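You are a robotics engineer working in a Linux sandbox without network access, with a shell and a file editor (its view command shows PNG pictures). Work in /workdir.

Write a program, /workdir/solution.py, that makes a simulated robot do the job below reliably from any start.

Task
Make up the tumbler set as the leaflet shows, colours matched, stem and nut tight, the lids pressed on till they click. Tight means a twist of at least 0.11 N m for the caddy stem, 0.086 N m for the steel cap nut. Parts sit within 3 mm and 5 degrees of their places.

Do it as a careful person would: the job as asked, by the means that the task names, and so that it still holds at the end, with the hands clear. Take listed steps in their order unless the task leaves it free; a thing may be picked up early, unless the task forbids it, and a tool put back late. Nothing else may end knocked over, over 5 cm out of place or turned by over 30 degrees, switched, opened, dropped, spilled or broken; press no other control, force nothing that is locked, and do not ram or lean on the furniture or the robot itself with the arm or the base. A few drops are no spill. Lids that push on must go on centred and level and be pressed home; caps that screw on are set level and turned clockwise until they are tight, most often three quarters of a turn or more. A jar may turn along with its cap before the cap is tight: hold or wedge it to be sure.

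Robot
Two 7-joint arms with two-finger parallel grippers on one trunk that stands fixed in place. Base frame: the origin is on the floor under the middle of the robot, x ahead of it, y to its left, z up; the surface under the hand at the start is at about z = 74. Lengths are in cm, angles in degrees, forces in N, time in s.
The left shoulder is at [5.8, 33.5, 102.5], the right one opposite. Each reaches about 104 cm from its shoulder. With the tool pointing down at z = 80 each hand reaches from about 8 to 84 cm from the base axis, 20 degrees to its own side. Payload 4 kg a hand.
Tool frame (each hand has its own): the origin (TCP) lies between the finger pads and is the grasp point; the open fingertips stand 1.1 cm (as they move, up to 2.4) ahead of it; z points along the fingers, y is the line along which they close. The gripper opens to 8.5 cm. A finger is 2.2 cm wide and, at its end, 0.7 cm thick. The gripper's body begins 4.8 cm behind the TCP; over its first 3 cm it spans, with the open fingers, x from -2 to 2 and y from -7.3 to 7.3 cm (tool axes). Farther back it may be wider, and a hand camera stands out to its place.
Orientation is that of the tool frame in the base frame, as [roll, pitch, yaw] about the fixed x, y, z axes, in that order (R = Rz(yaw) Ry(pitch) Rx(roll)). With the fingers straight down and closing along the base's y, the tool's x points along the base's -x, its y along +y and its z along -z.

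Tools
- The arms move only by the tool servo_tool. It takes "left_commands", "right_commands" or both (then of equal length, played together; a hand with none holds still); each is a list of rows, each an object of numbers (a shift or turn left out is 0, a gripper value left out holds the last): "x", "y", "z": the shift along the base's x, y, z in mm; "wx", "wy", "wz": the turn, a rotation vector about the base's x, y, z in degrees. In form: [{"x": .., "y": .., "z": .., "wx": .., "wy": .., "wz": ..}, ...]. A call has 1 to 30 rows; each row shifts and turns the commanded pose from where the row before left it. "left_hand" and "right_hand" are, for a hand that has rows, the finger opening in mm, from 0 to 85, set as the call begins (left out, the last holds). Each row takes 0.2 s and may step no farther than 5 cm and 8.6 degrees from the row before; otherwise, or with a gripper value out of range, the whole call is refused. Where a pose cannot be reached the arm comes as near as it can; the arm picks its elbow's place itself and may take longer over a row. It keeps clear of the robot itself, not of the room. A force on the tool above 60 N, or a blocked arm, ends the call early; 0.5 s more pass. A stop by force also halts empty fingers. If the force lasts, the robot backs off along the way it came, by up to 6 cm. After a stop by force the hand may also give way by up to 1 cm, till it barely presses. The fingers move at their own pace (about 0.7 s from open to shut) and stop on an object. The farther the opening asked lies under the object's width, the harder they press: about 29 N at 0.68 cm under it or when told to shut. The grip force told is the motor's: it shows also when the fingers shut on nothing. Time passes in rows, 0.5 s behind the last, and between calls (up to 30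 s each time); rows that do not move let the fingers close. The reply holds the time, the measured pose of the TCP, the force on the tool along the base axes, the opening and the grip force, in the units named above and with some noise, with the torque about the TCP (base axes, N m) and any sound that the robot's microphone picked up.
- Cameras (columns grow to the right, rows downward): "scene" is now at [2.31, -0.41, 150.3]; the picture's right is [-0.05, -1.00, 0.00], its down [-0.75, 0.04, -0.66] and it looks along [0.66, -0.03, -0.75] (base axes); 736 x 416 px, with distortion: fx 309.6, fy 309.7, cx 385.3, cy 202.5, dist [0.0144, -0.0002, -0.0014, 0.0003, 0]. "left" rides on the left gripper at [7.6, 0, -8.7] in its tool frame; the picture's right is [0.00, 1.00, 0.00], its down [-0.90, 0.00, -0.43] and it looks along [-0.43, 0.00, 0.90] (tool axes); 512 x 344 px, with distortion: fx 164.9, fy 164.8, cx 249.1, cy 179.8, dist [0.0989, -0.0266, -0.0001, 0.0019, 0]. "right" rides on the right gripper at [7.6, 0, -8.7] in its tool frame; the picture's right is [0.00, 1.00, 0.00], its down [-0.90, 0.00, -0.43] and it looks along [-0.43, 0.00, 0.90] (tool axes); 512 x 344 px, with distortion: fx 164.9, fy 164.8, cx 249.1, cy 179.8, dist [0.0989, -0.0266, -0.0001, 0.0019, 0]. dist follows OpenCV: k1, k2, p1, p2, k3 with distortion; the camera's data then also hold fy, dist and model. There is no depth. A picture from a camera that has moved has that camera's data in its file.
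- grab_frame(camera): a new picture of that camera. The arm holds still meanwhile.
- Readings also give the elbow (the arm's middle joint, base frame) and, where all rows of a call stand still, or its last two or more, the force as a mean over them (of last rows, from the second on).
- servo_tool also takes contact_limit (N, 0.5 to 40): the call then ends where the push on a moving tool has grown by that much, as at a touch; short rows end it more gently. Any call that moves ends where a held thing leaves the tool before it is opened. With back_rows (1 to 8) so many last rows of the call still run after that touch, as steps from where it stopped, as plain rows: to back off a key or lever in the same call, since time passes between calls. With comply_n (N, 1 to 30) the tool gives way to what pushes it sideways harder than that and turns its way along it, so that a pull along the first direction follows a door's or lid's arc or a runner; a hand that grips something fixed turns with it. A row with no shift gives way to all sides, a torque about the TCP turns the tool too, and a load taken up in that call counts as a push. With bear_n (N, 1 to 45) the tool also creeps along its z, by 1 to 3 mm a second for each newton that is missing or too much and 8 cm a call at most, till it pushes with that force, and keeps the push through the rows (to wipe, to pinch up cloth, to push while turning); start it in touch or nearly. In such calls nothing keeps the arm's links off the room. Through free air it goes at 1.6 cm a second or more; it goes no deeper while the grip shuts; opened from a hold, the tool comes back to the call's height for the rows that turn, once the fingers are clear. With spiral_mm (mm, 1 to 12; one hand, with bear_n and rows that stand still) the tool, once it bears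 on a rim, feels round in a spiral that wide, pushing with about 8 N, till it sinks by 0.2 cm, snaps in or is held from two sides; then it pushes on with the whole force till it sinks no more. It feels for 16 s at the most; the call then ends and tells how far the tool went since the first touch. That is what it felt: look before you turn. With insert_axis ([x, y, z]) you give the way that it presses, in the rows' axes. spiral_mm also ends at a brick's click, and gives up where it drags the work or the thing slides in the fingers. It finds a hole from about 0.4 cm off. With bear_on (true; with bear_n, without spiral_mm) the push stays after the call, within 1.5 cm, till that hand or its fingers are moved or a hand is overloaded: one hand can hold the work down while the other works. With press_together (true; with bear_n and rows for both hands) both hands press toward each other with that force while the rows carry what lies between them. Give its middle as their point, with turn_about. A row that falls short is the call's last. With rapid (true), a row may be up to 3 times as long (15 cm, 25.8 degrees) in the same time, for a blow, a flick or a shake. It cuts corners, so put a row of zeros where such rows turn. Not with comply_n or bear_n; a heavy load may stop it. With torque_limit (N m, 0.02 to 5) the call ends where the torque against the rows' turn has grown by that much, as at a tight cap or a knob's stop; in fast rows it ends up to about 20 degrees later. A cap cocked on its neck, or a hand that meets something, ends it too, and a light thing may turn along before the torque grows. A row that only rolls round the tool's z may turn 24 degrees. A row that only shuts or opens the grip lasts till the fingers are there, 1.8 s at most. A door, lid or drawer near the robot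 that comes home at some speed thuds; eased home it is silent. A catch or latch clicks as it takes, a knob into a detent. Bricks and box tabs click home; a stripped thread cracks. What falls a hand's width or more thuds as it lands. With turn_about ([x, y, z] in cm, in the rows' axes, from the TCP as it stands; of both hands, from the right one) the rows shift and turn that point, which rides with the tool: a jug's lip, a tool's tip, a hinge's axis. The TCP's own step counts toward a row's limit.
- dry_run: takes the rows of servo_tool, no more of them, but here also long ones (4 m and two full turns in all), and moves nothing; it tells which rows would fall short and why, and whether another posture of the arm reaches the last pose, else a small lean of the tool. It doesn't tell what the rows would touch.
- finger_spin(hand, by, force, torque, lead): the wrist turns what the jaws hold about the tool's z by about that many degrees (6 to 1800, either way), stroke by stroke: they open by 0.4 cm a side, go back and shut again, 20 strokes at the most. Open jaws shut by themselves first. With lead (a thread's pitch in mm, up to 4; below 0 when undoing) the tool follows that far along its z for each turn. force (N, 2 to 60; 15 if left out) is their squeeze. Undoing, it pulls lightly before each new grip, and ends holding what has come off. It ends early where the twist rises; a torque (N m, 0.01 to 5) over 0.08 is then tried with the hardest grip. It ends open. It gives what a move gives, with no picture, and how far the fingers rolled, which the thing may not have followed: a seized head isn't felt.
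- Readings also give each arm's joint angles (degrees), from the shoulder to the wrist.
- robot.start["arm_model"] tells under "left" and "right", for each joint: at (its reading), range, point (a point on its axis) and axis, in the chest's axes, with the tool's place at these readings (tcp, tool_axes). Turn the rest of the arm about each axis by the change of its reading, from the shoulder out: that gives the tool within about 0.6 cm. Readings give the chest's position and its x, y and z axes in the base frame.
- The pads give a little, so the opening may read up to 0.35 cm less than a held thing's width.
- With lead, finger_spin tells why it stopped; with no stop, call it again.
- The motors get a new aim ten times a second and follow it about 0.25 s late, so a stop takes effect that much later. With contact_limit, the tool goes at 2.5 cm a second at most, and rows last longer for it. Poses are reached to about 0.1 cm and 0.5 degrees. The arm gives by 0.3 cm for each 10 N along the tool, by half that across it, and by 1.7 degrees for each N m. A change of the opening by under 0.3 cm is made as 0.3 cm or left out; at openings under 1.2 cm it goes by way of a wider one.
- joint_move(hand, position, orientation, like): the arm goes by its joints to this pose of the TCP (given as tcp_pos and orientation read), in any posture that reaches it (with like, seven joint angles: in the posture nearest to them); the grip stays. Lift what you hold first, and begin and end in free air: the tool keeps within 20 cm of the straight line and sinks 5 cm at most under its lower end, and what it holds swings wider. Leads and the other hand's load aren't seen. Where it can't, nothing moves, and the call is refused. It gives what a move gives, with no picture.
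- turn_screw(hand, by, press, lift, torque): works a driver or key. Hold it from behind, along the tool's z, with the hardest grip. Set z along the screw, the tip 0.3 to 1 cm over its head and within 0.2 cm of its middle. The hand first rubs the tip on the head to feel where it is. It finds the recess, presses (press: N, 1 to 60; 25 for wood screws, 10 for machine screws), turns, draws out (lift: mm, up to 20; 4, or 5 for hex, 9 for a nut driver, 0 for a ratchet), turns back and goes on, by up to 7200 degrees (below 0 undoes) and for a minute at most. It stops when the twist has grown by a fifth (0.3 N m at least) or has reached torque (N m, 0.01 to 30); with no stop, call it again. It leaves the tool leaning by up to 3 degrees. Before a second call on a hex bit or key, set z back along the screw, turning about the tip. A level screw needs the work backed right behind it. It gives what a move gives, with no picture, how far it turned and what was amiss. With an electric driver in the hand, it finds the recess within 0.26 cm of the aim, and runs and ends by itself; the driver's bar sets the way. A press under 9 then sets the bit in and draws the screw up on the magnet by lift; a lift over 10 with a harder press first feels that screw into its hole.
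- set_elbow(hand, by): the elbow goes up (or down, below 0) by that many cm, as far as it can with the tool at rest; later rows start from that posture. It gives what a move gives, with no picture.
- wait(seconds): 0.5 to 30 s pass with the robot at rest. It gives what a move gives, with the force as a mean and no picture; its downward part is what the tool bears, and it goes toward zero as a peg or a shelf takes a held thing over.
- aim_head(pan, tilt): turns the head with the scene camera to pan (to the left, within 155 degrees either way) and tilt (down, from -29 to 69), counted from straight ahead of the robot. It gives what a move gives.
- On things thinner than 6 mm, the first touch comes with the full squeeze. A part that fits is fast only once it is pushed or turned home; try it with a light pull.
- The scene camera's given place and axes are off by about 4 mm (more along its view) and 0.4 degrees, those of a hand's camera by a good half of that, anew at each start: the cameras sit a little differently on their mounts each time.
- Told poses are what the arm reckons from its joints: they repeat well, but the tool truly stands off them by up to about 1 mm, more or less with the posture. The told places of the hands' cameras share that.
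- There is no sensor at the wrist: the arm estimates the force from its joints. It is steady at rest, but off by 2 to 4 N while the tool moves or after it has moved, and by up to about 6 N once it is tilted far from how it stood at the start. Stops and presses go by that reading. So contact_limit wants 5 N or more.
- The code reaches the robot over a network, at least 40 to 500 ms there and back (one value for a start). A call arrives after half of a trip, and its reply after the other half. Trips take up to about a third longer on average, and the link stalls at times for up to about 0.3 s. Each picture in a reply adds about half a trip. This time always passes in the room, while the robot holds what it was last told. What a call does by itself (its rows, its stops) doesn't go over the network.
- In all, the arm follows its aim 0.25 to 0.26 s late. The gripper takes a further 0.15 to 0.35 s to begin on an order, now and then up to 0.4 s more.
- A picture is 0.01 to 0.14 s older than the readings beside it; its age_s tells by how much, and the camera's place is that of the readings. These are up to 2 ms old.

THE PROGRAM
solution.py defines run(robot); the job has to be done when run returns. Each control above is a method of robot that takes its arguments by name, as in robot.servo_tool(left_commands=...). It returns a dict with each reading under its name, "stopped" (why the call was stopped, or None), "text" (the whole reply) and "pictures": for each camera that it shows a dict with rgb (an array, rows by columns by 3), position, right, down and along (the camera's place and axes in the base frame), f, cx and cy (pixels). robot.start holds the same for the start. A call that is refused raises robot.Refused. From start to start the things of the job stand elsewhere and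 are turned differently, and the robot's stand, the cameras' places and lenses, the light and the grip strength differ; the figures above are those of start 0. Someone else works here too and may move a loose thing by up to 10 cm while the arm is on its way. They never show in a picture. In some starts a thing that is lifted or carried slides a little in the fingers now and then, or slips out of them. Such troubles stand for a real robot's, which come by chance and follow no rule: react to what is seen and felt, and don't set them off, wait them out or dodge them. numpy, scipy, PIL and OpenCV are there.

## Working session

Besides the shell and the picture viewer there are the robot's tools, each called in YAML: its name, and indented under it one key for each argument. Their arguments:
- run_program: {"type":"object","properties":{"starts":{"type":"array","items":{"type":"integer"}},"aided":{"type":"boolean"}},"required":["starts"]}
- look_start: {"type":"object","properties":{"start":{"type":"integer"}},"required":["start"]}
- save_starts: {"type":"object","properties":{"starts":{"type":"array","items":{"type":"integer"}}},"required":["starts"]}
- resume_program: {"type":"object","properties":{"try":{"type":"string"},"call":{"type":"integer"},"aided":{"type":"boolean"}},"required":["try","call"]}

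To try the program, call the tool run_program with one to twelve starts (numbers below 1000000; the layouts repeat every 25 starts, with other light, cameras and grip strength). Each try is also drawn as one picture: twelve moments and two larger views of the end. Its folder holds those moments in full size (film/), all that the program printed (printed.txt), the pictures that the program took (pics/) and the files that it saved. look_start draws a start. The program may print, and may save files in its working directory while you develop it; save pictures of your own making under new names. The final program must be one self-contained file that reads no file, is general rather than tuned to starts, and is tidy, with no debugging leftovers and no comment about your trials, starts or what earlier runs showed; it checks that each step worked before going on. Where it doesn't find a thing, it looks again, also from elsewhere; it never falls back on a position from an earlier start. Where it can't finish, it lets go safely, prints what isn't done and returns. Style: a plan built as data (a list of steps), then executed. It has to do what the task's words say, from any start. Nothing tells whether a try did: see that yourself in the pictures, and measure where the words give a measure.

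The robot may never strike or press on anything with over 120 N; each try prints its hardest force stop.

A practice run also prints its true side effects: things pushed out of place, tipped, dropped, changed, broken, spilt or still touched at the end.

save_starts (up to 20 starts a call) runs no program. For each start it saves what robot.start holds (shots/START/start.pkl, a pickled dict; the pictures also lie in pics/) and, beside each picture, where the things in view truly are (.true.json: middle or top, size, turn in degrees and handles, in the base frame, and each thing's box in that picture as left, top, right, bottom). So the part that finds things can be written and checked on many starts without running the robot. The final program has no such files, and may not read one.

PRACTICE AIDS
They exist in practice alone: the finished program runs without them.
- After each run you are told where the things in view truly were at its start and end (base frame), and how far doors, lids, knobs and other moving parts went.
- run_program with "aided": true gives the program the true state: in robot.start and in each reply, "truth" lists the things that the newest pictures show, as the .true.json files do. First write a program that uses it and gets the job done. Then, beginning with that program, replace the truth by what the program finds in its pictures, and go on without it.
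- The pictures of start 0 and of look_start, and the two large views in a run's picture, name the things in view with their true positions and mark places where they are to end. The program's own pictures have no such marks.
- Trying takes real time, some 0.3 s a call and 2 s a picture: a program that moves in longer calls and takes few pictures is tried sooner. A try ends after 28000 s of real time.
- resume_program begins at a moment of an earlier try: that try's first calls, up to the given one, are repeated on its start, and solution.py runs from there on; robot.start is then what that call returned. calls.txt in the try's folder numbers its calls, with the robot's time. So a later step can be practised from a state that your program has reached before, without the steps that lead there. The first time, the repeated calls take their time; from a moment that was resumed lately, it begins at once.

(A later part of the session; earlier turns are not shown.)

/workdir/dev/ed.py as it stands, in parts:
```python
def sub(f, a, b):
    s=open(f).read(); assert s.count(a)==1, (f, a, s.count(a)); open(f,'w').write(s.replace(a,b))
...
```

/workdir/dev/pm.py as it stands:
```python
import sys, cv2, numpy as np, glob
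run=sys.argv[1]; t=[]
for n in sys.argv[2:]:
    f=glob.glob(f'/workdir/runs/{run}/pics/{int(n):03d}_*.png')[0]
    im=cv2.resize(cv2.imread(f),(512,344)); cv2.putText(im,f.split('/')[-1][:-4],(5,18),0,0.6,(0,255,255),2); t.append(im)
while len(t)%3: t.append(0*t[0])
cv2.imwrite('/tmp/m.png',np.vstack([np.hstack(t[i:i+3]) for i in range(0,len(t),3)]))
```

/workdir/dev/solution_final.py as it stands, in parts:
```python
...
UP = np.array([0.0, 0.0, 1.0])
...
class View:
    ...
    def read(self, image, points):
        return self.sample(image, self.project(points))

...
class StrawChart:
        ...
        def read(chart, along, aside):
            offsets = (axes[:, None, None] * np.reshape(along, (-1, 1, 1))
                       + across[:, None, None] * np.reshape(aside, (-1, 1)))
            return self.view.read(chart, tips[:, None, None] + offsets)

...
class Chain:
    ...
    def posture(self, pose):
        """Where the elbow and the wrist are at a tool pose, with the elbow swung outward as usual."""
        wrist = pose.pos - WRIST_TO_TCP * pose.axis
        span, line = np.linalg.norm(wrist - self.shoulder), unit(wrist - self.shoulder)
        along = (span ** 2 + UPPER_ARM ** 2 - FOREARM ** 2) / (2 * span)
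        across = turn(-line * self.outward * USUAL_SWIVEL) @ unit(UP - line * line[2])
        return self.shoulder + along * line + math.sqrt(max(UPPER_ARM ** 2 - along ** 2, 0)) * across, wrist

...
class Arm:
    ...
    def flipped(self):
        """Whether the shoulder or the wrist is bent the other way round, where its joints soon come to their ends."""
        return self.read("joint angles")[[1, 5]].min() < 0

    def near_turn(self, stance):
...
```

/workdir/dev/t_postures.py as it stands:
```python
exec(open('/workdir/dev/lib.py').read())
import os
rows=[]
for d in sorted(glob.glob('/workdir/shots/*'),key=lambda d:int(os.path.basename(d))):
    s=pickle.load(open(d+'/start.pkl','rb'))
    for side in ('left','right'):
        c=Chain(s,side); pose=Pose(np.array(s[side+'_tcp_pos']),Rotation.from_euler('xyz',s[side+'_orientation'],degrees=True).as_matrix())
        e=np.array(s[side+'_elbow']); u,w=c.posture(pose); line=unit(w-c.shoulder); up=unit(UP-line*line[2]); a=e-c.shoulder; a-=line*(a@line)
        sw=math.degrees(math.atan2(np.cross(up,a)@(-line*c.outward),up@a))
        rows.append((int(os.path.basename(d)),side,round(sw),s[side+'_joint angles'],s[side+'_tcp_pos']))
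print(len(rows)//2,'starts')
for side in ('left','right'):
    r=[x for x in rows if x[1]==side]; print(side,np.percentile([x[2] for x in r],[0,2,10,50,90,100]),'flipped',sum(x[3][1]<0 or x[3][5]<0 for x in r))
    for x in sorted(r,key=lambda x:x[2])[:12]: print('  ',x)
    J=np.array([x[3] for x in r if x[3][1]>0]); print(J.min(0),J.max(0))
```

```bash
cd /workdir && sed -n 1,420p src/60_job.py
```

```text
# ----------------------------------------------------------------------------------------------
# How the parts are handled
# ----------------------------------------------------------------------------------------------

@dataclass(frozen=True)
class Fitting:
    """How a kind of part is held and where it goes.

    The jaws take it by `diameter`, or by up to `give` less, between the heights `lowest` and `top`, with one of the
    `leans`. When fitted, its foot is `seat` above the caddy's top, having gone `depth` into or over the part of the
    kind `base`. Until it is screwed or pressed home, it stands `proud` of its seat.
    """
    diameter: float
    lowest: float
    top: float
    leans: tuple
    seat: float
    depth: float
    base: str = None
    proud: float = 0.0
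    give: float = 0.0

    def hold_at(self, height, bite, lean):
        """The part's pose in the tool frame when the fingertips go `bite` past a height on its axis."""
        return Stance.aimed(UP * height, tip_reach(self.diameter) - bite, 0, lean).pose.inverse()

    def hold(self, lean):
        """The usual hold at a lean."""
        tips = self.lowest + 1.1 * abs(math.sin(math.radians(lean)))
        bite = min(1.5, (self.top - tips) / 2 / math.cos(math.radians(lean)))
        return self.hold_at(tips + bite * math.cos(math.radians(lean)), bite, lean)

    def odd_holds(self, part):
        """For each lean and height, the holds that get enough of the part between the pads, as (worth, hold)."""
        ends = [z for radius, *ends in part.shape.sections if radius > part.shape.radius - 0.25 for z in ends]
        bottom, top, tip = min(ends), max(ends), tip_reach(self.diameter)
        core, skin = UP * np.arange(bottom + 0.05, top, 0.1)[:, None], replace(part, pose=Pose(np.zeros(3))).skin()
        levels = [(bottom + top) / 2 + steps(1, 0.33)] if top - bottom < 3 else np.arange(top - 1.8, 1.5, -2.7)[:, None]
        for lean, heights in product(steps(180 if part.pose.tilt > 110 else 130, 10), levels):
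            holds = []
            for height, bite in grid(heights, BITES):
                hold = self.hold_at(height, bite, lean)
                along, _, ahead = hold.place(core).T
                pinched = (abs(along) < 1.0) & (ahead < tip - 0.15) & (ahead > tip - 3)
                if (pinched.sum() > 3 and hold.place(skin)[:, 2].min() > -4.3
                        and any(clears(part, hold, sign * part.pose.tilt) for sign in (1, -1))):
                    firm = min(0.1 * pinched.sum(), 1.6) + 0.6 * min(tip - ahead[pinched].mean(), 1.3)
                    holds.append((firm - 0.3 * abs(along[pinched].mean()) - abs(lean) / 60
                                  - abs(height - (bottom + top) / 2) / 15, hold))
            yield sorted(holds, key=lambda entry: -entry[0])

    def serves(self, hold):
        """Whether a hold is fit for putting the part in: it leans about as usual and leaves the foot free."""
        lowest = hold.local(hand_corners(self.diameter)[:8])[:, 2].min()
        return (min(self.leans) - 14 < lean_of(hold) < max(self.leans) + 8
                and lowest > min(self.lowest, self.depth) - 0.3)


FITTINGS = {
    "stem": Fitting(1.8, 11.7, 15.0, (0, 8, 15, 25), -0.1, 1.2, proud=0.5),
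    "grip": Fitting(4.4, 0.3, 1.8, (0, 10, 20), 14.9, 2.9, "stem"),
    "nut": Fitting(1.94, 0.4, 1.3, (0,), 16.7, 1.1, "stem", proud=0.6),
    "boot": Fitting(5.0, 1.2, 2.6, (12, 18, 24), -1.0, 1.0, give=1.6),
    "tumbler": Fitting(4.2, 6.5, 9.5, (10, 18, 26, 0), -0.6, 2.2, "boot"),
    "lid": Fitting(4.4, 0.65, 1.7, (0, 8, 15, 22), 8.2, 0.7, "tumbler", proud=0.1),
    "straw": Fitting(1.2, 11.0, 14.2, (20, 10, 30, 0, -10, 40, 55), -0.1, 10.0, "lid", give=0.4),
}
BITES = (1.3, 0.9, 0.45, 0.2, -0.1, -0.35, -0.6)
THREADS = {"stem": (0.125, 1330), "nut": (0.1, 2030)}  # pitch, and the degrees for which the thread surely runs free
SCREW_PRESS = 8.0
STROKE, LONG_STEP, SHORT_STEP = 270.0, 90.0, 16.0
CUP_PRESSES, LID_TOUCHES, LID_PRESSES = (12, 20), (5, 8, 12), (20, 30, 38, 45)
PRESSING_WIDTH = 1.3
# Where else to aim after a miss, along and across the pads.
MISSES = ((0, 0), (0, 0), (-0.15, 0), (0.15, 0), (0, 0.15), (0, -0.15), (-0.33, 0), (0.33, 0))
SLACK, TIGHT_SLACK = 1.8, 1.0
LIFT = 4.0
DRAGS, DRAG_PRESS = (5.0, 3.0, 1.8), 6.0
HOVER = 1.5
CLEAR_HEIGHT = 90.0
ELBOW_ROOM = 14.0
PARKED = (42.0, 52.0, 104.0)
PARKED_JOINTS = (-75, 34, -79, 89, 33, 84, 130)
USUAL_ROLL = 130.0
WORKING_X = 58.0
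CALIBRATION_VIEWS = ((12, 0, 5), (5, 0, 30), (7, 55, 10), (7, 110, 0))


def reaches(room, arm, stances, width, rise, target, roll=USUAL_ROLL):
    """Those of the stances to which a hand can come down by `rise`, as (merit, stance), the best first.

    A good one has room round the hand and within its reach, shows the target to the camera, and is near the `roll`.
    """
    found = []
    for stance in stances:
        if abs(stance.lean) > 85 or abs(stance.bank) > 31:
            continue
        ease = min(arm.chain.ease(stance), arm.chain.ease(stance.raised(rise + 1)))
        if ease > 0 and abs(arm.chain.roll(stance)) < 162:
            gaps = np.array([room.hand_gap(stance.raised(height), width) for height in np.linspace(0, rise, 4)])
            gap, above_floor = gaps.min(axis=0)
            if gap > 0.3 and above_floor > 0.12:
                sight = room.in_sight(target + 2 * ring(8), stance.raised(rise).pose.place(arm.seat.pos))
                strain = abs(arm.chain.roll(stance) - roll) / 700 + abs(stance.bank) / 30
                strain += sum(stance.raised(rise).apart(bump) < 5 for bump in arm.bumps)
                found.append((min(gap, 1.6) + 0.15 * min(ease, 4) + sight - strain, stance))
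    return sorted(found, key=lambda entry: -entry[0])


def pressing_stances(point, width, leans):
    """Stances all round that have the fingertips on a point; their lower edge, if the hand leans."""
    stances = [Stance.aimed(point, tip_reach(width), azimuth, lean) for lean in leans for azimuth in range(0, 360, 10)]
    return [stance.shifted(-1.1 * np.sign(stance.lean) * stance.pose.rot[:, 0]) for stance in stances]


def opening(part):
    """How wide the jaws come for a part: narrowly if it has been studied, since it may lie close to something."""
    return FITTINGS[part.kind].diameter + (TIGHT_SLACK if part.studied else SLACK)


def clears(part, hold, tilt):
    """Whether the hand stays off a level surface on which the held part rests at a tilt."""
    stance = Stance.holding(hold, part.shape.resting(np.zeros(3), 0, tilt), 0)
    return abs(stance.lean) < 75 and stance.pose.place(hand_corners(FITTINGS[part.kind].diameter))[:, 2].min() > 0.08


def resting_sides(part):
    """The sides on which a part may be set down, the most useful first."""
    return ("side", "foot") if part.kind == "straw" else ("foot", "side", "head")


def landing_tilts(part, hold, side):
    """The tilts from which a held part drops onto its foot, side or head, chosen to spare the hand a steep lean.

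    A slender part is set down squarely, and on its foot only if the camera sees its length.
    """
    lean, middle, slender = abs(lean_of(hold)), part.shape.height / 2, part.shape.slender
    tipping = max(math.degrees(math.atan2(radius, middle - bottom))
                  for radius, bottom, _ in part.shape.sections if bottom < middle)
    if side == "foot" and slender:
        tilts = [0.0] if lean_of(hold) > -25 else []
    elif side == "foot":
        tilts = sorted({np.clip(lean - 32, 0, share * tipping) for share in (0.45, 0.85)})
    elif side == "side":
        tilts = [part.shape.lying if slender else np.clip(lean - 50, 75, 105)] if lean > (35 if slender else 65) else []
    else:
        tilts = [180.0] if lean > 145 else []
    return [-math.copysign(tilt, lean_of(hold)) for tilt in tilts]


class Job:
    def __init__(self, robot):
        self.link = Link(robot)
        self.arms = [Arm(self.link, side) for side in ("left", "right")]
        self.bench = Bench()

    # -- moving about

    def way(self, arm, choices, rise):
        """The corners of a free way to `rise` above the first of the stances that a hand can get to, or None."""
        room, goals = self.bench.room(arm.load), [stance.raised(rise) for stance in choices]
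        goals = [goal for goal in goals
                 if arm.chain.ease(goal) > 0 and abs(arm.chain.roll(goal)) < 166 and room.gap(arm.hand, goal) > 0.05]
        return next(filter(None, (room.route(arm.hand, Stance.of(arm.aim), goal) for goal in goals[:4])), None)

    def go(self, arm, choices, rise=0.0):
        """Take a hand to `rise` above the first of the stances that it can get to; returns that stance."""
        for other in self.arms:
            if other is not arm or other.flipped and not other.load:
                self.park(other)
        corners = self.way(arm, choices, rise)
        LOG("route", arm.side, corners and [c.values.round().astype(int).tolist() for c in corners])
        if corners is None:
            raise Trouble(f"the {arm.side} hand finds no free way")
        arm.sweep(corners)
        arm.settle(corners[-1], within=0.3)
        return arm.near_turn(corners[-1].raised(-rise))

    def park(self, arm):
        """Take a hand aside, out of the other's way and the scene camera's view, and into its usual posture."""
        def follow_route(goal):
            corners = self.bench.room(arm.load).route(arm.hand, Stance.of(arm.aim), goal)
            if corners:
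                arm.sweep(corners)

        parked = Stance(np.array(PARKED) * [1, arm.chain.outward, 1], 180 + 45 * arm.chain.outward, 0)
        if arm.flipped and arm.pose.pos[2] < 99:
            follow_route(replace(arm.stance, pos=np.r_[arm.pose.pos[:2] - [3, 0], PARKED[2]], lean=0, bank=0))
        elif not arm.flipped and np.linalg.norm(arm.pose.pos - parked.pos) > 3:
            follow_route(parked)
        if arm.flipped or np.linalg.norm(arm.pose.pos - parked.pos) > 3:
            if arm.pose.pos[2] < 99:
                raise Trouble(f"the {arm.side} hand finds no way aside")
            arm.swing_to(parked, PARKED_JOINTS)

    def set_jaws(self, arm, widths, stance):
        """Set an empty hand to the first of some openings for which there is room, both here and at a stance."""
        room = self.bench.room()
        for width in widths:
            if all(min(room.hand_gap(at, width)) > 0.25 for at in (arm.stance, stance)):
                return arm.jaws(width)

    def nearest_arm(self, place):
        return min(self.arms, key=lambda arm: flat(arm.pose.pos - place))

    def arm_for(self, place):
        """The arm that holds something, else the one on whose side a place is."""
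        return min(self.arms, key=lambda arm: (not arm.load, flat(arm.chain.shoulder - place)))

    # -- looking over the table

    def scene_view(self):
        for arm in self.arms:
            self.park(arm)
        return View(self.link.picture("scene"))

    def survey(self):
        """Take in the whole table from the head."""
        bench = self.bench = Bench()
        view = self.scene_view()
        caddy = find_caddy(view)
        if caddy is None:
            raise Trouble("the caddy is not to be seen")
        bench.caddy.pose = caddy.pose
        bench.caddy.colours = ring_colours(view, bench.caddy)
        for arm in self.arms:
            tray = find_tray(view, bench.caddy, arm.chain.outward)
            if tray:
                bench.trays[arm.side] = tray
        bench.place_holders(view)
        bench.search(view)
        bench.fill_stands()

    def calibrate(self, arm):
        """Find how the hand's camera sits on its mount, from several views of the caddy's rings."""
        caddy, views = self.bench.caddy, []
        inward = unit((arm.chain.shoulder - caddy.pose.pos) * [1, 1, 0])
        for height, swing, lean in CALIBRATION_VIEWS:
            self.go(arm, [Stance(caddy.pose.pos + back * inward + UP * height, 180 + arm.chain.outward * swing, lean)
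                          for back in (2, 5, 8, 11)])
            views.append(arm.look())
        fit = measure_mount(views, caddy)
        LOG("calibrate", arm.side, fit.pose.pos - caddy.pose.pos, round(fit.support, 2))
        if fit.support < 0.8:
            raise Trouble("the caddy's rings are not where they were seen")
        arm.mount, arm.balance = views[0].told.inverse() @ views[0].pose, views[0].balance
        return Pose(np.r_[fit.pose.pos[:2], CADDY_TOP], turn(UP * fit.pose.yaw))

    def look_down(self, arm, y):
        """A view of the table from high above a place along it."""
        self.go(arm, [Stance(np.array([x, y + aside * arm.chain.outward, 100.0]), 180 + 15 * arm.chain.outward, 12)
                      for aside, x in grid([0, 8, 16], [63, 58, 53])])
        return arm.look()

    def look_over(self, arm):
        """Look down on an arm's side of the table and place what stands there."""
        bench = self.bench
        tray = bench.trays.get(arm.side)
        middle = tray.pos[1] if tray else bench.caddy.pose.pos[1] + 28 * arm.chain.outward
        view = self.look_down(arm, middle)
        tray = find_tray(view, bench.caddy, arm.chain.outward)
        if tray:
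            bench.trays[arm.side] = tray
            bench.place_holders(view)
        for part in bench.loose():
            if part.kind not in ("straw", "pin") and not part.studied and abs(part.pose.pos[1] - middle) < 30:
                bench.sighted(view, bench.identify(view, part), 1.8)
        bench.note_moves(view)
        bench.search(view)
        return view

    def get_bearings(self):
        """Find the kit, calibrate the hand cameras on it, and draw the caddy near."""
        left, right = self.arms
        self.survey()
        bench, pose = self.bench, self.calibrate(right)
        shift = pose.pos - bench.caddy.pose.pos
        for part in bench.loose():
            part.pose = part.pose.shifted(shift)
        bench.trays = {side: tray.shifted(shift) for side, tray in bench.trays.items()}
        bench.caddy.pose = pose
        view = self.look_over(right)
        bench.fill_stands()
        bench.part("nut").pose = bench.glinting(view)
        self.draw_caddy_near(right)
        self.calibrate(left)
        self.look_over(left)
        LOG("missing", [part.name for part in bench.parts if part.pose is None])

    def check_caddy(self, arm):
        view = arm.look()
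        if not self.bench.caddy_sighted(view):
            raise Trouble("the caddy is not where it was")
        return view

    def draw_caddy_near(self, arm):
        """Pinch the wood between the near wells and slide the caddy to where the hands reach over it upright."""
        caddy = self.bench.caddy

        def pinch():
            return Stance.aimed(caddy.pose.place([-4.4, 0, -0.7]), tip_reach(4.1), 180 + caddy.pose.yaw, lean)

        if caddy.pose.pos[0] < WORKING_X + 1.5:
            return
        lean = 20 if caddy.parts else 0
        arm.jaws(5.3)
        self.go(arm, [pinch()], LIFT)
        self.check_caddy(arm)
        stance, shift = pinch(), np.array([WORKING_X - caddy.pose.pos[0], 0, 0])
        arm.settle(stance.raised(1.5), 0.15)
        arm.glide(stance, 0.5, contact_limit=8)
        arm.jaws(3.3)
        arm.glide(stance.shifted(shift), 0.8)
        arm.jaws(5.3)
        caddy.move_to(caddy.pose.shifted(shift))
        arm.settle(stance.shifted(shift).raised(5), 0.3)
        self.check_caddy(arm)

    # -- finding what has gone from its place

    def lookouts(self, part):
        """Views of the table: from above where a part was last seen or the caddy, over each side, and from the head."""
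        place = self.bench.caddy.pose.pos if part.last_seen is None else part.last_seen
        yield self.look_down(self.arm_for(place), place[1])
        for arm in self.arms:
            yield self.look_over(arm)
        yield self.scene_view()

    def viewpoints(self, arm, place, azimuth, height):
        """Easy stances, about so high above a place, from which a hand sees it from about an azimuth; the best first.

        The lower the hand, the more it leans, so as to see things from the side.
        """
        stances = [Stance.aimed(place, (height + more) / math.cos(math.radians(lean)), azimuth + swing, lean)
                   for more, swing, lean in grid([0, 5, 10], steps(30, 15), steps(30, 15))]
        stances = [stance for stance in stances if arm.chain.ease(stance) > 1.5 and abs(arm.chain.roll(stance)) < 145]
        found = reaches(self.bench.room(), arm, stances, OPEN, 0, place)
        slant = 15 if height > 7 else 30
        found.sort(key=lambda entry: entry[1].pos[2] / 15 + abs(entry[1].lean - slant) / 80 - entry[0])
        return [stance for _, stance in found]

    def look_round(self, place, height):
        """The arm that best gets round a place, and its views from up to three sides."""
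        def sides_for(arm):
            sides = (self.viewpoints(arm, place, 180 + side * arm.chain.outward, height) for side in (0, 120, -120))
            return list(filter(None, sides))

        arm, sides = max(((arm, sides_for(arm)) for arm in self.arms),
                         key=lambda entry: len(entry[1]) - flat(entry[0].chain.shoulder - place) / 200)
        views = []
        for choices in sides:
            if self.way(arm, choices, 0):
                self.go(arm, choices)
                if arm.width < OPEN - 0.3:
                    arm.jaws(OPEN)
                views.append(arm.look())
        return arm, views

    def tell_ends(self, arm, part, views):
        """Make sure which end of a cup is open, if need be by looking along it, and put its pose right."""
        others = self.bench.things(part)
        for along in sorted((part.pose.axis, -part.pose.axis), key=lambda along: along[0]):
            if abs(top_is_open(views, part, others)) < 0.05:
                choices = self.viewpoints(arm, part.middle + along * part.shape.height / 2, bearing_of(along), 6)
                if choices:
                    self.go(arm, choices)
                    views.append(arm.look())
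        LOG("   ends", round(top_is_open(views, part, others), 2), len(views), low=True)
        if top_is_open(views, part, others) < 0:
            part.pose = measure_anyhow(views, part, [part.flipped], others).pose

    def study(self, part, place):
        """Measure the part at a place from several sides, however it lies; returns whether it is there."""
        guess, height, views = Pose(place), part.shape.height + 3, []
        for _ in range(2):
            arm, more = self.look_round(place, max(height, 6 if part.kind == "nut" else 8))
            views += more
            if not views:
                return False
            fit = self.bench.measure_fallen(views, part, place, guess)
            found = replace(part, pose=fit.pose)
            LOG("study", part.name, place, found.middle, fit.pose.axis, round(fit.support, 2), fit.points, len(views), low=True)
            if not fit.good or flat(found.middle - place) < 3.5 and part.kind != "straw":
                break
            guess, place = fit.pose, np.r_[found.middle[:2], place[2]]
            height = found.skin()[:, 2].max() + 4 - place[2]
        if not (fit.good and (fit.support > 0.55 or part.elusive) and self.bench.room().admits(found, views)):
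            return False
        part.pose, part.studied = fit.pose, True
        if part.kind in CUPS:
            self.tell_ends(arm, part, views)
        elif part.kind == "grip" and fit.pose.tilt > 90:
            part.pose = part.flipped
        return True

    def find(self, part, seat=None):
        """Look for a part that has no pose: on its seat if it was last seen over that, then wherever its colour shows.

        The nut may have stayed anywhere on the grip. It shows badly on its thread, but is felt there when gripped.
        """
        bench, tried = self.bench, []
        if seat is not None and part.last_seen is not None and part.last_seen[2] > seat[2]:
            apart = flat(part.last_seen - seat)
            if apart < (4 if part.kind == "nut" else 2) and self.study(part, seat):
                return
            if apart < 2 and part.kind == "nut":
                part.pose = Pose(seat + UP * FITTINGS[part.kind].proud)
                return
        for view in self.lookouts(part):
            bench.note_moves(view)
            for place in bench.likely_places(view, part):
                if part.pose is None and all(flat(place - other) > 3 for other in tried):
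                    tried.append(place)
                    self.study(part, place)
            if part.pose:
                return
        part.elusive = True
```

```bash
cd /workdir && export OMP_NUM_THREADS=1 && python dev/t_postures.py; cat runs/060_start61/printed.txt; head -40 runs/060_start61/calls.txt | cut -c1-220
```

```text
127 starts
left [-33.  -22.4   9.   20.   40.   65. ] flipped 6
   (1093, 'left', -33, [35.3, 33.3, 59.5, 84.0, -28.8, 79.0, -154.5], [53.83, 32.8, 100.17])
   (1025, 'left', -32, [38.0, 28.5, 64.3, 86.5, -25.8, 81.2, -152.6], [50.6, 34.83, 103.17])
   (61, 'left', -25, [30.7, 28.0, 48.9, 85.0, -21.3, 76.6, -160.3], [52.72, 33.1, 101.05])
   (1096, 'left', -20, [25.5, 26.4, 41.1, 83.6, -17.5, 76.5, -163.3], [52.96, 33.58, 101.54])
   (1048, 'left', 4, [4.0, 8.9, -18.0, 88.6, 2.8, 82.9, 157.9], [41.0, 20.77, 109.26])
   (3, 'left', 7, [4.3, 12.1, -22.5, 84.4, 4.6, 84.4, 153.2], [42.23, 18.24, 109.73])
   (13, 'left', 7, [2.2, 12.3, -25.0, 85.5, 5.2, 83.3, 152.7], [42.16, 18.31, 109.1])
   (1000, 'left', 8, [-9.0, 16.2, -22.6, 86.7, 6.3, 78.4, 165.9], [47.02, 27.26, 105.74])
   (1056, 'left', 8, [-2.7, 11.9, -29.2, 89.2, 5.9, 80.4, 153.1], [41.69, 19.34, 107.55])
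   (1076, 'left', 8, [-4.5, 10.7, -30.0, 86.7, 5.3, 84.0, 154.4], [41.38, 20.04, 109.71])
   (1087, 'left', 8, [3.0, 14.2, -26.2, 87.5, 6.3, 79.9, 150.4], [42.62, 17.22, 106.92])
   (1, 'left', 9, [-3.8, 19.7, -21.9, 85.0, 7.4, 76.6, 161.4], [48.73, 24.06, 104.05])
[ -40.4    8.9  -82.2   73.5  -28.8   69.3 -163.3] [ 38.   46.8  64.3  92.8  45.9  88.6 165.9]
right [11.   11.52 16.   27.   39.4  52.  ] flipped 0
   (24, 'right', 11, [12.8, 19.5, -24.2, 75.1, 7.8, 87.0, 143.8], [44.53, -11.47, 109.75])
   (1000, 'right', 11, [17.0, 23.7, -23.0, 80.2, 9.2, 78.0, 139.8], [45.22, -8.37, 103.72])
   (1071, 'right', 11, [16.9, 21.9, -22.8, 72.1, 8.3, 87.6, 141.4], [45.09, -8.98, 109.47])
   (71, 'right', 12, [15.6, 21.5, -23.7, 74.2, 8.4, 85.9, 141.6], [44.95, -9.48, 108.65])
   (1094, 'right', 13, [4.5, 18.1, -31.8, 79.0, 9.5, 85.4, 144.3], [43.87, -13.78, 109.26])
   (1098, 'right', 13, [5.6, 19.2, -31.7, 79.7, 10.1, 83.9, 142.9], [44.13, -13.02, 108.15])
   (4, 'right', 14, [8.0, 20.5, -30.8, 78.9, 10.4, 83.4, 141.6], [44.45, -11.7, 107.54])
   (18, 'right', 14, [5.4, 19.7, -32.5, 80.0, 10.6, 83.3, 142.2], [44.19, -12.73, 107.72])
   (1025, 'right', 14, [7.0, 19.7, -31.7, 76.1, 10.3, 86.8, 142.4], [44.35, -12.18, 109.72])
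   (1046, 'right', 14, [3.9, 19.0, -34.0, 77.5, 10.5, 86.6, 142.9], [44.04, -13.27, 109.68])
   (1040, 'right', 15, [0.0, 18.7, -37.8, 79.5, 11.4, 85.6, 142.8], [43.73, -14.23, 109.22])
   (11, 'right', 16, [1.7, 20.1, -36.5, 83.5, 12.0, 80.3, 141.5], [43.96, -13.44, 106.03])
[-44.1  16.2 -86.6  71.    7.8  73.1 134.8] [ 17.   39.4 -22.8  93.   39.3  90.6 151.6]
find the kit and draw the caddy near: the caddy's rings are not where they were seen
find the kit and draw the caddy near: the left hand did not get through: it fell short
find the kit and draw the caddy near: the left hand did not get through: it fell short
find the kit and draw the caddy near: the left hand did not get through: it fell short
find the kit and draw the caddy near: the left hand did not get through: it fell short
find the kit and draw the caddy near: the left hand did not get through: it fell short
Not done: find the kit and draw the caddy near; set the stem on its stud; screw the stem tight; slide the grip on; set the cap nut on; screw the cap nut tight; put the far left boot in; put the far right boot in; put the near right boot in; put the near left boot in; put the far left tumbler in; put the far right tumbler in; put the near right tumbler in; put the near left tumbler in; put the far left lid in; press the far left lid till it clicks; put the far right lid in; press the far right lid till it clicks; put the near right lid in; press the near right lid till it clicks; put the near left lid in; press the near left lid till it clicks; put the far left straw in; put the far right straw in; put the near right straw in; put the near left straw in; take the hands away
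1 1.8 s set_elbow
2 4.2 s servo_tool
3 6.4 s set_elbow
4 9.4 s servo_tool
5 9.6 s grab_frame
6 15.5 s servo_tool
7 16.9 s servo_tool
8 17.1 s grab_frame
9 18.9 s servo_tool
10 20.5 s servo_tool
11 20.6 s grab_frame
12 23.2 s servo_tool
13 24.7 s servo_tool
14 24.8 s grab_frame
15 27.3 s servo_tool
16 28.7 s servo_tool
17 28.8 s grab_frame
18 34.6 s servo_tool
19 34.7 s grab_frame
20 40.7 s servo_tool
21 42.1 s servo_tool
22 42.3 s grab_frame
23 44.2 s servo_tool
24 45.6 s servo_tool
25 45.7 s grab_frame
26 48.4 s servo_tool
27 49.8 s servo_tool
28 49.9 s grab_frame
29 52.4 s servo_tool
30 53.8 s servo_tool
31 54.0 s grab_frame
32 58.9 s servo_tool
33 60.3 s servo_tool
34 60.5 s grab_frame
35 63.0 s servo_tool
36 66.4 s servo_tool
37 67.8 s servo_tool
38 67.9 s grab_frame
39 69.7 s servo_tool
40 70.9 s servo_tool
```

```bash
cd /workdir && python - <<'EOF'
exec(open('dev/ed.py').read())
sub(A, '''        """Whether the shoulder or the wrist is bent the other way round, where its joints soon come to their ends."""
        return self.read("joint angles")[[1, 5]].min() < 0
''', '''        """Whether the shoulder, elbow or wrist is the other way round, where the joints soon come to their ends."""
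        elbow, wrist = self.read("elbow") - self.chain.shoulder, self.chain.posture(self.pose)[1] - self.chain.shoulder
        return self.read("joint angles")[[1, 5]].min() < 0 or self.chain.outward * elbow @ np.cross(UP, wrist) < 0
''')
EOF
cat runs/060_start71/printed.txt; python dev/pm.py 060_start71 87 94 99 104 131 154; sed -n 420,720p src/60_job.py
```

```text
set the stem on its stud: the right hand does not get to its place
set the stem on its stud: the stem does not go in
The tumbler set is made up.

    def find_caddy_again(self):
        bench = self.bench
        view = self.look_down(self.arm_for(bench.caddy.pose.pos), bench.caddy.pose.pos[1])
        if not bench.caddy_sighted(view):
            before, found = bench.caddy.pose, find_caddy(view)
            bench.caddy.move_to(found.pose if found else before)
            if not bench.caddy_sighted(view):
                bench.caddy.move_to(before)
                raise Trouble("the caddy is not to be found")

    # -- picking up and putting down

    def reachable(self, arm, part, stances, width, place, rise, roll):
        """The stances at which a hand can take or leave a part on a place, as (merit, stance), the best first."""
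        stacked = [other for other in self.bench.parts if other.pose and flat(other.pose.pos - place) < 1.0]
        return reaches(self.bench.room(part, *stacked), arm, stances, width, rise,
                       place + UP * min(FITTINGS[part.kind].top, rise), roll)

    def takings(self, arm, part, hold, pose, roll=USUAL_ROLL):
        """The reachable stances round its axis that get a hold on a part at a pose; those that failed count less."""
        level = turn(UP * bearing_of(pose.axis)) @ turn([0, pose.tilt, 0])
        stances = [Stance.of(Pose(pose.pos, level @ turn(UP * spin)) @ hold.inverse()) for spin in range(0, 360, 10)]
        width = opening(replace(part, studied=part.studied and pose is part.pose))
        found = [(merit - sum(stance.apart(other) < 2.5 for other in part.fumbled), stance)
                 for merit, stance in self.reachable(arm, part, stances, width, pose.pos, LIFT, roll)]
        return sorted(found, key=lambda entry: -entry[0])

    def leavings(self, arm, part, hold, place, rise, tilt=0.0, roll=USUAL_ROLL):
        """The reachable stances in which a held part touches down on a place."""
        stances = [Stance.holding(hold, part.shape.resting(place, azimuth, tilt), azimuth)
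                   for azimuth in range(0, 360, 10)]
        return self.reachable(arm, part, stances, FITTINGS[part.kind].diameter + SLACK, place, rise, roll)

    def landings(self, arm, part, hold, side):
        """The ways in which a hand can set a part down on one of its sides, as (free spot, tilt, stances).

        A part that is laid down does not point away from the robot, so that it can be stood up from there.
        """
        def lies_well(stance):
            lying = part.shape.resting(spot + UP, bearing_of((stance.pose @ hold).axis), 90)
            return lying.axis[0] < 0.35 and room.part_gap(replace(part, pose=lying)) > 0.95

        room, tilts = self.bench.room(part), landing_tilts(part, hold, side)
        spots = self.free_spots(part, min(part.shape.height / 2, 4.5) if side == "side" else 0) if tilts else []
        for tilt, spot in product(tilts, spots[:20] + spots[20::6]):
            stances = [stance for _, stance in self.leavings(arm, part, hold, spot + 0.3 * UP, HOVER, tilt)
                       if side != "side" or lies_well(stance)]
            if side == "side" and part.shape.slender:
                yield from ((spot, tilt, [stance]) for stance in stances[::3])
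            elif len(stances) > 1:
                yield spot, tilt, stances

    def free_spots(self, part, reach):
        """Level places with room for a part, or for a thing of some reach, those handiest for both arms first."""
        bench, room, reach = self.bench, self.bench.room(part), max(reach, part.shape.radius, 2.0)
        spots = grid(np.arange(52.0, 76, 2), bench.caddy.pose.pos[1] + np.arange(-44.0, 45, 2), [0])
        spots[:, 2] = room.floor(spots)
        level = np.all([room.floor(spots + (reach + 1.5) * spoke) == spots[:, 2] for spoke in ring(12)], axis=0)
        tall = room.points[room.points[:, 2] > TRAY_RIM + 0.1]
        return sorted((spot for spot in spots[level & (spots[:, 2] <= TRAY_FLOOR)]
                       if flat(tall - spot).min() > reach + 2.5 and flat(room.points - spot).min() > reach + 1.5),
                      key=lambda spot: max(flat(spot - arm.chain.shoulder) for arm in self.arms))

    def can_carry(self, arm, part, hold, take, leave):
        hand = Hand(arm.chain, FITTINGS[part.kind].diameter, part, hold)
        return self.bench.room(part).route(hand, take.raised(LIFT), leave) is not None

    def choose_grasp(self, part, pose, goal, rise):
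        """The arm, the hold and its stances that take a part from a pose straight to `rise` above a place; or None.

        It is a usual hold, unless the part is slender and has fallen over.
        """
        fitting, fallen, choices = FITTINGS[part.kind], part.shape.slender and pose.tilt > 20, []
        holds = [(-0.12 * rank, fitting.hold(lean)) for rank, lean in enumerate(fitting.leans)]
        if fallen:
            holds += [(worth - 3, hold) for group in fitting.odd_holds(replace(part, pose=pose))
                      for worth, hold in group[:2] if fitting.serves(hold)]
        for arm, (worth, hold) in product(self.arms, holds):
            leaving = self.takings(arm, part, hold, pose) and self.leavings(arm, part, hold, goal, rise)
            taking = leaving and self.takings(arm, part, hold, pose, arm.chain.roll(leaving[0][1]))
            if len(taking) > (0 if fallen else 1) and len(leaving) > 1:
                choices.append((worth + taking[:2][-1][0] + leaving[1][0], arm, hold, taking, leaving[0][1]))
        for _, arm, hold, taking, leave in sorted(choices, key=lambda choice: -choice[0])[:4]:
            if self.can_carry(arm, part, hold, taking[0][1], leave.raised(rise)):
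                return arm, hold, [stance for _, stance in taking]
        return None

    def best_taking(self, arm, part, holds):
        """The first of a few of these holds that a hand can get on a part, as (merit, arm, hold, stances); or None."""
        for worth, hold in holds[::len(holds) // 6 + 1]:
            taking = self.takings(arm, part, hold, part.pose)
            if taking:
                return worth + taking[0][0] - abs(taking[0][1].lean) / 90, arm, hold, [stance for _, stance in taking]
        return None

    def choose_detour(self, part):
        """The arm, any hold and its stances that take a part to a free spot, if possible to stand there; or None."""
        fitting = FITTINGS[part.kind]
        usual, odd = [[(-lean / 80, fitting.hold(lean))] for lean in (0, 10, 20, 30)], list(fitting.odd_holds(part))
        for groups, side in [(groups, side) for side in resting_sides(part) for groups in (usual, odd)]:
            groups = [[(worth, hold) for worth, hold in holds
                       if any(clears(part, hold, tilt) for tilt in landing_tilts(part, hold, side))]
                      for holds in groups]
            choices = filter(None, (self.best_taking(arm, part, holds) for holds in groups for arm in self.arms))
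            for _, arm, hold, stances in sorted(choices, key=lambda choice: -choice[0])[:12]:
                ends = (leavings[0].raised(HOVER) for *_, leavings in islice(self.landings(arm, part, hold, side), 2))
                if any(self.can_carry(arm, part, hold, stances[0], end) for end in ends):
                    return arm, hold, stances
        return None

    def sight_before_taking(self, arm, part):
        """Measure a part from just above; returns whether it is still at its place. If in doubt, it is lost."""
        bench, view, before = self.bench, arm.look(), part.pose
        bench.note_moves(view, part)
        if part.studied:
            freedom = Freedom((0.2, 0.2, 0.05, 1, 1, 1), pivot=UP * part.shape.height / 2)
            fit = measure([view], part, before, freedom, bench.things(part))
            part.pose, seen = fit.pose if fit.good else before, fit.support > 0.3 or fit.points < 20
        elif part.kind == "straw":
            fit = measure([view], part, before, Freedom((1, 1, 0.001, 2, 2, 0.001)), bench.things(part), 0.5)
            part.pose, seen = fit.pose, fit.good
        else:
            support = bench.sighted(view, part) or bench.sighted(view, part, 11.0, 0.75)
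            seen = support > (0 if part.kind == "nut" or flat(part.pose.pos - before.pos) > 1.0 else 0.5)
        LOG("sight", part.name, part.pose.pos - before.pos, round(part.pose.tilt, 1), round(locals().get("support") or locals().get("fit", Fit(0, 0, 0)).support, 2), low=flat(part.pose.pos - before.pos) > 0.6 or not seen)
        if not seen:
            part.lose()
        return seen and flat(part.pose.pos - before.pos) < 1.0

    def grip(self, arm, part, stance):
        """Come down to a stance and shut the jaws on a part; if that fails, the part has to be looked at again."""
        fitting = FITTINGS[part.kind]
        try:
            arm.jaws(opening(part))
            arm.glide(stance.raised(0.5), 0.6, contact_limit=10)
            if arm.pose.pos[2] > stance.pos[2] + 0.9:
                raise Trouble(f"the fingers met something on their way to the {part.name}")
            arm.settle(stance)
            arm.jaws(0)
            LOG("grip", part.name, arm.side, stance.values, arm.width, arm.read("grasp_force"), low=part.studied)
            if not fitting.diameter - fitting.give - 0.45 < arm.width < fitting.diameter + 0.3:
                part.misread += (part.pose,)
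                raise Trouble(f"the jaws missed the {part.name}")
        except Trouble:
            part.fumbled += (stance,)
            part.lose()
            raise

    def grip_crosswise(self, arm, part, hold, stance):
        """Grip a part anew at right angles, which centres it between the pads both ways; returns the new stance."""
        part.pose = stance.pose @ hold
        arm.jaws(opening(part))
        arm.rise(LIFT)
        stances = [other for _, other in self.takings(arm, part, hold, part.pose, arm.read("joint angles")[6])]
        stances.sort(key=lambda other: abs(other.pose.rot[:, 1] @ stance.pose.rot[:, 1]) // 0.25)
        stance = self.go(arm, stances, LIFT)
        self.grip(arm, part, stance)
        return stance

    def pick(self, part, arm, hold, stances):
        """Take a part from one of the stances and lift it, unless it turns out to have been moved."""
        fitting, before = FITTINGS[part.kind], part.pose
        self.set_jaws(arm, (OPEN, opening(part)), stances[0].raised(LIFT))
        stance = self.go(arm, stances, LIFT)
        if not self.sight_before_taking(arm, part):
            return
        stance = arm.near_turn(Stance.of(part.pose @ before.inverse() @ stance.pose))
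        if part.kind == "straw" and part.pose.tilt > 60:
            room = self.bench.room(part)
            deeper = next(stance.raised(-more) for more in (0.25, 0.12, 0.0)
                          if not more or min(room.hand_gap(stance.raised(-more), opening(part))) > 0.15)
            stance, hold = deeper, deeper.pose.inverse() @ stance.pose @ hold
        spread = (0.2, 0.03, 0.2, 0.3, 2.0) if part.studied else (0.3, 0.03, 0.001, 0.001, 0.001)
        self.grip(arm, part, stance)
        if part.kind == "nut" and abs(lean_of(hold)) < 1:
            jaws, stance = stance.pose.rot[:, 1], self.grip_crosswise(arm, part, hold, stance)
            spread = (0.03 + 0.3 * abs(jaws @ stance.pose.rot[:, 1]), 0.03, 0.001, 0.001, 0.001)
        part.squash = min(1.0, (arm.width + 0.1) / fitting.diameter) if part.kind == "boot" else 1.0
        arm.load, arm.hold, arm.held_width, part.turned = part, arm.pose.inverse() @ stance.pose @ hold, arm.width, 0.0
        arm.hold.pos[1] = 0.0
        fit = self.measure_load(arm, arm.look(), spread, slid=part.studied)
        if part.studied and fit.support < 0.28 and fit.points >= 40:
            self.let_go(arm, None, opening(part))
            raise Trouble(f"the {part.name} is not between the pads as it should be")
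        arm.play(stance.line_to(stance.raised(1.0), 0.3) + stance.raised(1.0).line_to(stance.raised(LIFT), 0.6))

    def drags(self, part):
        """The ways to draw a lying part along its length with the shut fingertips, as (arm, stances, shift).

        Those that lead away from the caddy come first, and of them the long ones.
        """
        room, along = self.bench.room(part), unit(part.pose.axis * [1, 1, 0])
        along *= math.copysign(1, along @ (part.middle - self.bench.caddy.pose.pos))
        for shift in along * grid([1, -1], DRAGS).prod(axis=1)[:, None]:
            moved = replace(part, pose=part.pose.shifted(shift))
            if moved.middle[0] > TABLE_FRONT + 2 and room.part_gap(moved) > -0.5:
                for arm, height in product(self.arms, np.linspace(0.7, part.shape.height - 0.7, 11)):
                    top = part.pose.place(UP * height) + UP * part.shape.radius
                    stances = [stance for stance in pressing_stances(top, 0, (0, 15, 35, 55))
                               if all(room.hand_gap(stance.shifted(share * shift), 0)[0] > 0.3 for share in (0, 1, 0.5))
                               and arm.chain.ease(stance.shifted(shift)) > 0]
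                    yield arm, [stance for _, stance in reaches(room, arm, stances, 0, 2.0, top)], shift

    def drag_out(self, part):
        """Drag a slender part out of a narrow place, after which it has to be found again; returns whether it can."""
        for arm, stances, shift in self.drags(part):
            if stances:
                arm.jaws(0)
            if self.way(arm, stances, 2.0):
                arm.glide(self.go(arm, stances, 2.0).raised(-0.6), 0.15, contact_limit=5)
                LOG("drag", part.name, arm.side, arm.stance.values, shift, low=True)
                arm.glide(arm.stance.shifted(shift), 0.3, bear_n=DRAG_PRESS, insert_axis=[0, 0, -1])
                part.pose = part.pose.shifted(shift)
                part.lose()
                arm.rise(2.0)
                return True
        return False

    def make_room(self, part, shifted):
        """Pick up a neighbour of a part that is not among those `shifted` already; returns whether there is one."""
        for other in sorted(self.bench.loose(part, *shifted), key=lambda other: flat(other.middle - part.middle)):
            if other.kind in FITTINGS and not other.shape.slender and flat(other.middle - part.middle) < ELBOW_ROOM - 2:
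                choice = self.choose_detour(other)
                if choice:
                    self.pick(other, *choice)
                    return True
        return False

    def take(self, part, goal, rise, shifted):
        """Pick a part up, if possible so that it can go straight to the goal.

        If it is hemmed in, come down a little beside it, so that the jaws draw it clear; or drag it out; or make room.
        """
        pose, choice = part.pose, self.choose_grasp(part, part.pose, goal, rise)
        for aside in (0, 0.4, -0.4) if part.studied and 60 < pose.tilt < 120 else (0,):
            part.pose = pose.shifted(aside * unit(np.cross(UP, pose.axis)))
            choice, part.pose = choice or self.choose_detour(part), pose
        if choice:
            self.pick(part, *choice)
        elif not (part.shape.slender and 60 < pose.tilt < 120 and self.drag_out(part) or self.make_room(part, shifted)):
            part.lose()
            raise Trouble(f"neither hand can take the {part.name}")

    def can_deliver(self, arm, goal, rise):
        """Whether a hand holds its part in a way that is fit for putting it in, and can get to the goal with it."""
        return (FITTINGS[arm.load.kind].serves(arm.hold)
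                and self.way(arm, [stance for _, stance in self.leavings(arm, arm.load, arm.hold, goal, rise)], rise))

    def fetch(self, part, goal, rise):
        """Get a part into a hand that can take it to the goal and return that arm; None if it turns out to be there."""
        shifted = []
        for _ in range(20):
            arm = next((arm for arm in self.arms if arm.load), None)
            if arm and arm.load is not part:
                shifted.append(arm.load)
                self.put_down(arm, lambda pose: part.pose is None or flat(pose.pos - part.middle) > ELBOW_ROOM)
            elif arm and self.can_deliver(arm, goal, rise):
                return arm
            elif arm:
                self.put_down(arm, lambda pose: self.choose_grasp(part, pose, goal, rise))
            elif part.pose is None:
                self.find(part, goal)
                if part.pose is None:
                    raise Trouble(f"the {part.name} is not to be found")
            elif self.bench.lost():
                other = self.bench.lost()[0]
                self.find(other)
                other.last_seen = None
            elif np.linalg.norm(part.pose.pos - goal - UP * FITTINGS[part.kind].proud) < 0.4 and part.pose.tilt < 4:
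                return None
            else:
                self.take(part, goal, rise, shifted)
        raise Trouble(f"the {part.name} does not get into a hand")

    def measure_load(self, arm, view, spread=(0.1, 0.03, 0.1, 0.3, 1.0), slid=False):
        """Measure how the held part sits between the pads: along them, across them, in height and in tilt.

        If it may have `slid`, it is also looked for farther from where it sat; but not a straw, which is seen too much
        along its length for that.
        """
        part, tool = arm.load, view.hand[0]
        freedom, others = between_pads(part, tool, spread), self.bench.things(part, self.bench.caddy)
        fit = measure([view], part, part.pose, freedom, others)
        LOG("load", part.name, round(fit.support, 2), fit.points, (fit.pose.pos - part.pose.pos) @ freedom.axes, round(fit.pose.tilt, 2), low=np.linalg.norm(fit.pose.pos - part.pose.pos) > 0.25 or not fit.good)
        if slid and part.kind != "straw":
            slides = grid(steps(0.9, 0.15), [0], np.arange(-1.5, 0.7, 0.15), [0], steps(16, 1), [0])
            start = best_match([view], part, part.pose, slides, freedom, others)[0]
            far = measure([view], part, start, replace(freedom, spread=(0.3, 0.03, 0.3, 0.3, 3, 0.001)), others)
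            LOG("  far", round(far.support, 2), far.points, (far.pose.pos - part.pose.pos) @ freedom.axes, round(far.pose.tilt, 2), low=far.support > fit.support + 0.15)
            fit = far if far.support > max(fit.support + 0.2, 0.55) and far.points >= 50 else fit
        if fit.good:
            part.pose, arm.hold = fit.pose, tool.inverse() @ fit.pose
        return fit

    def let_go(self, arm, foot, width=None):
        """Open the jaws and leave the part standing on a place; without one, it has to be found again."""
        part, arm.load = arm.load, None
        part.lose()
        if foot is not None:
            part.pose = Pose(foot)
```

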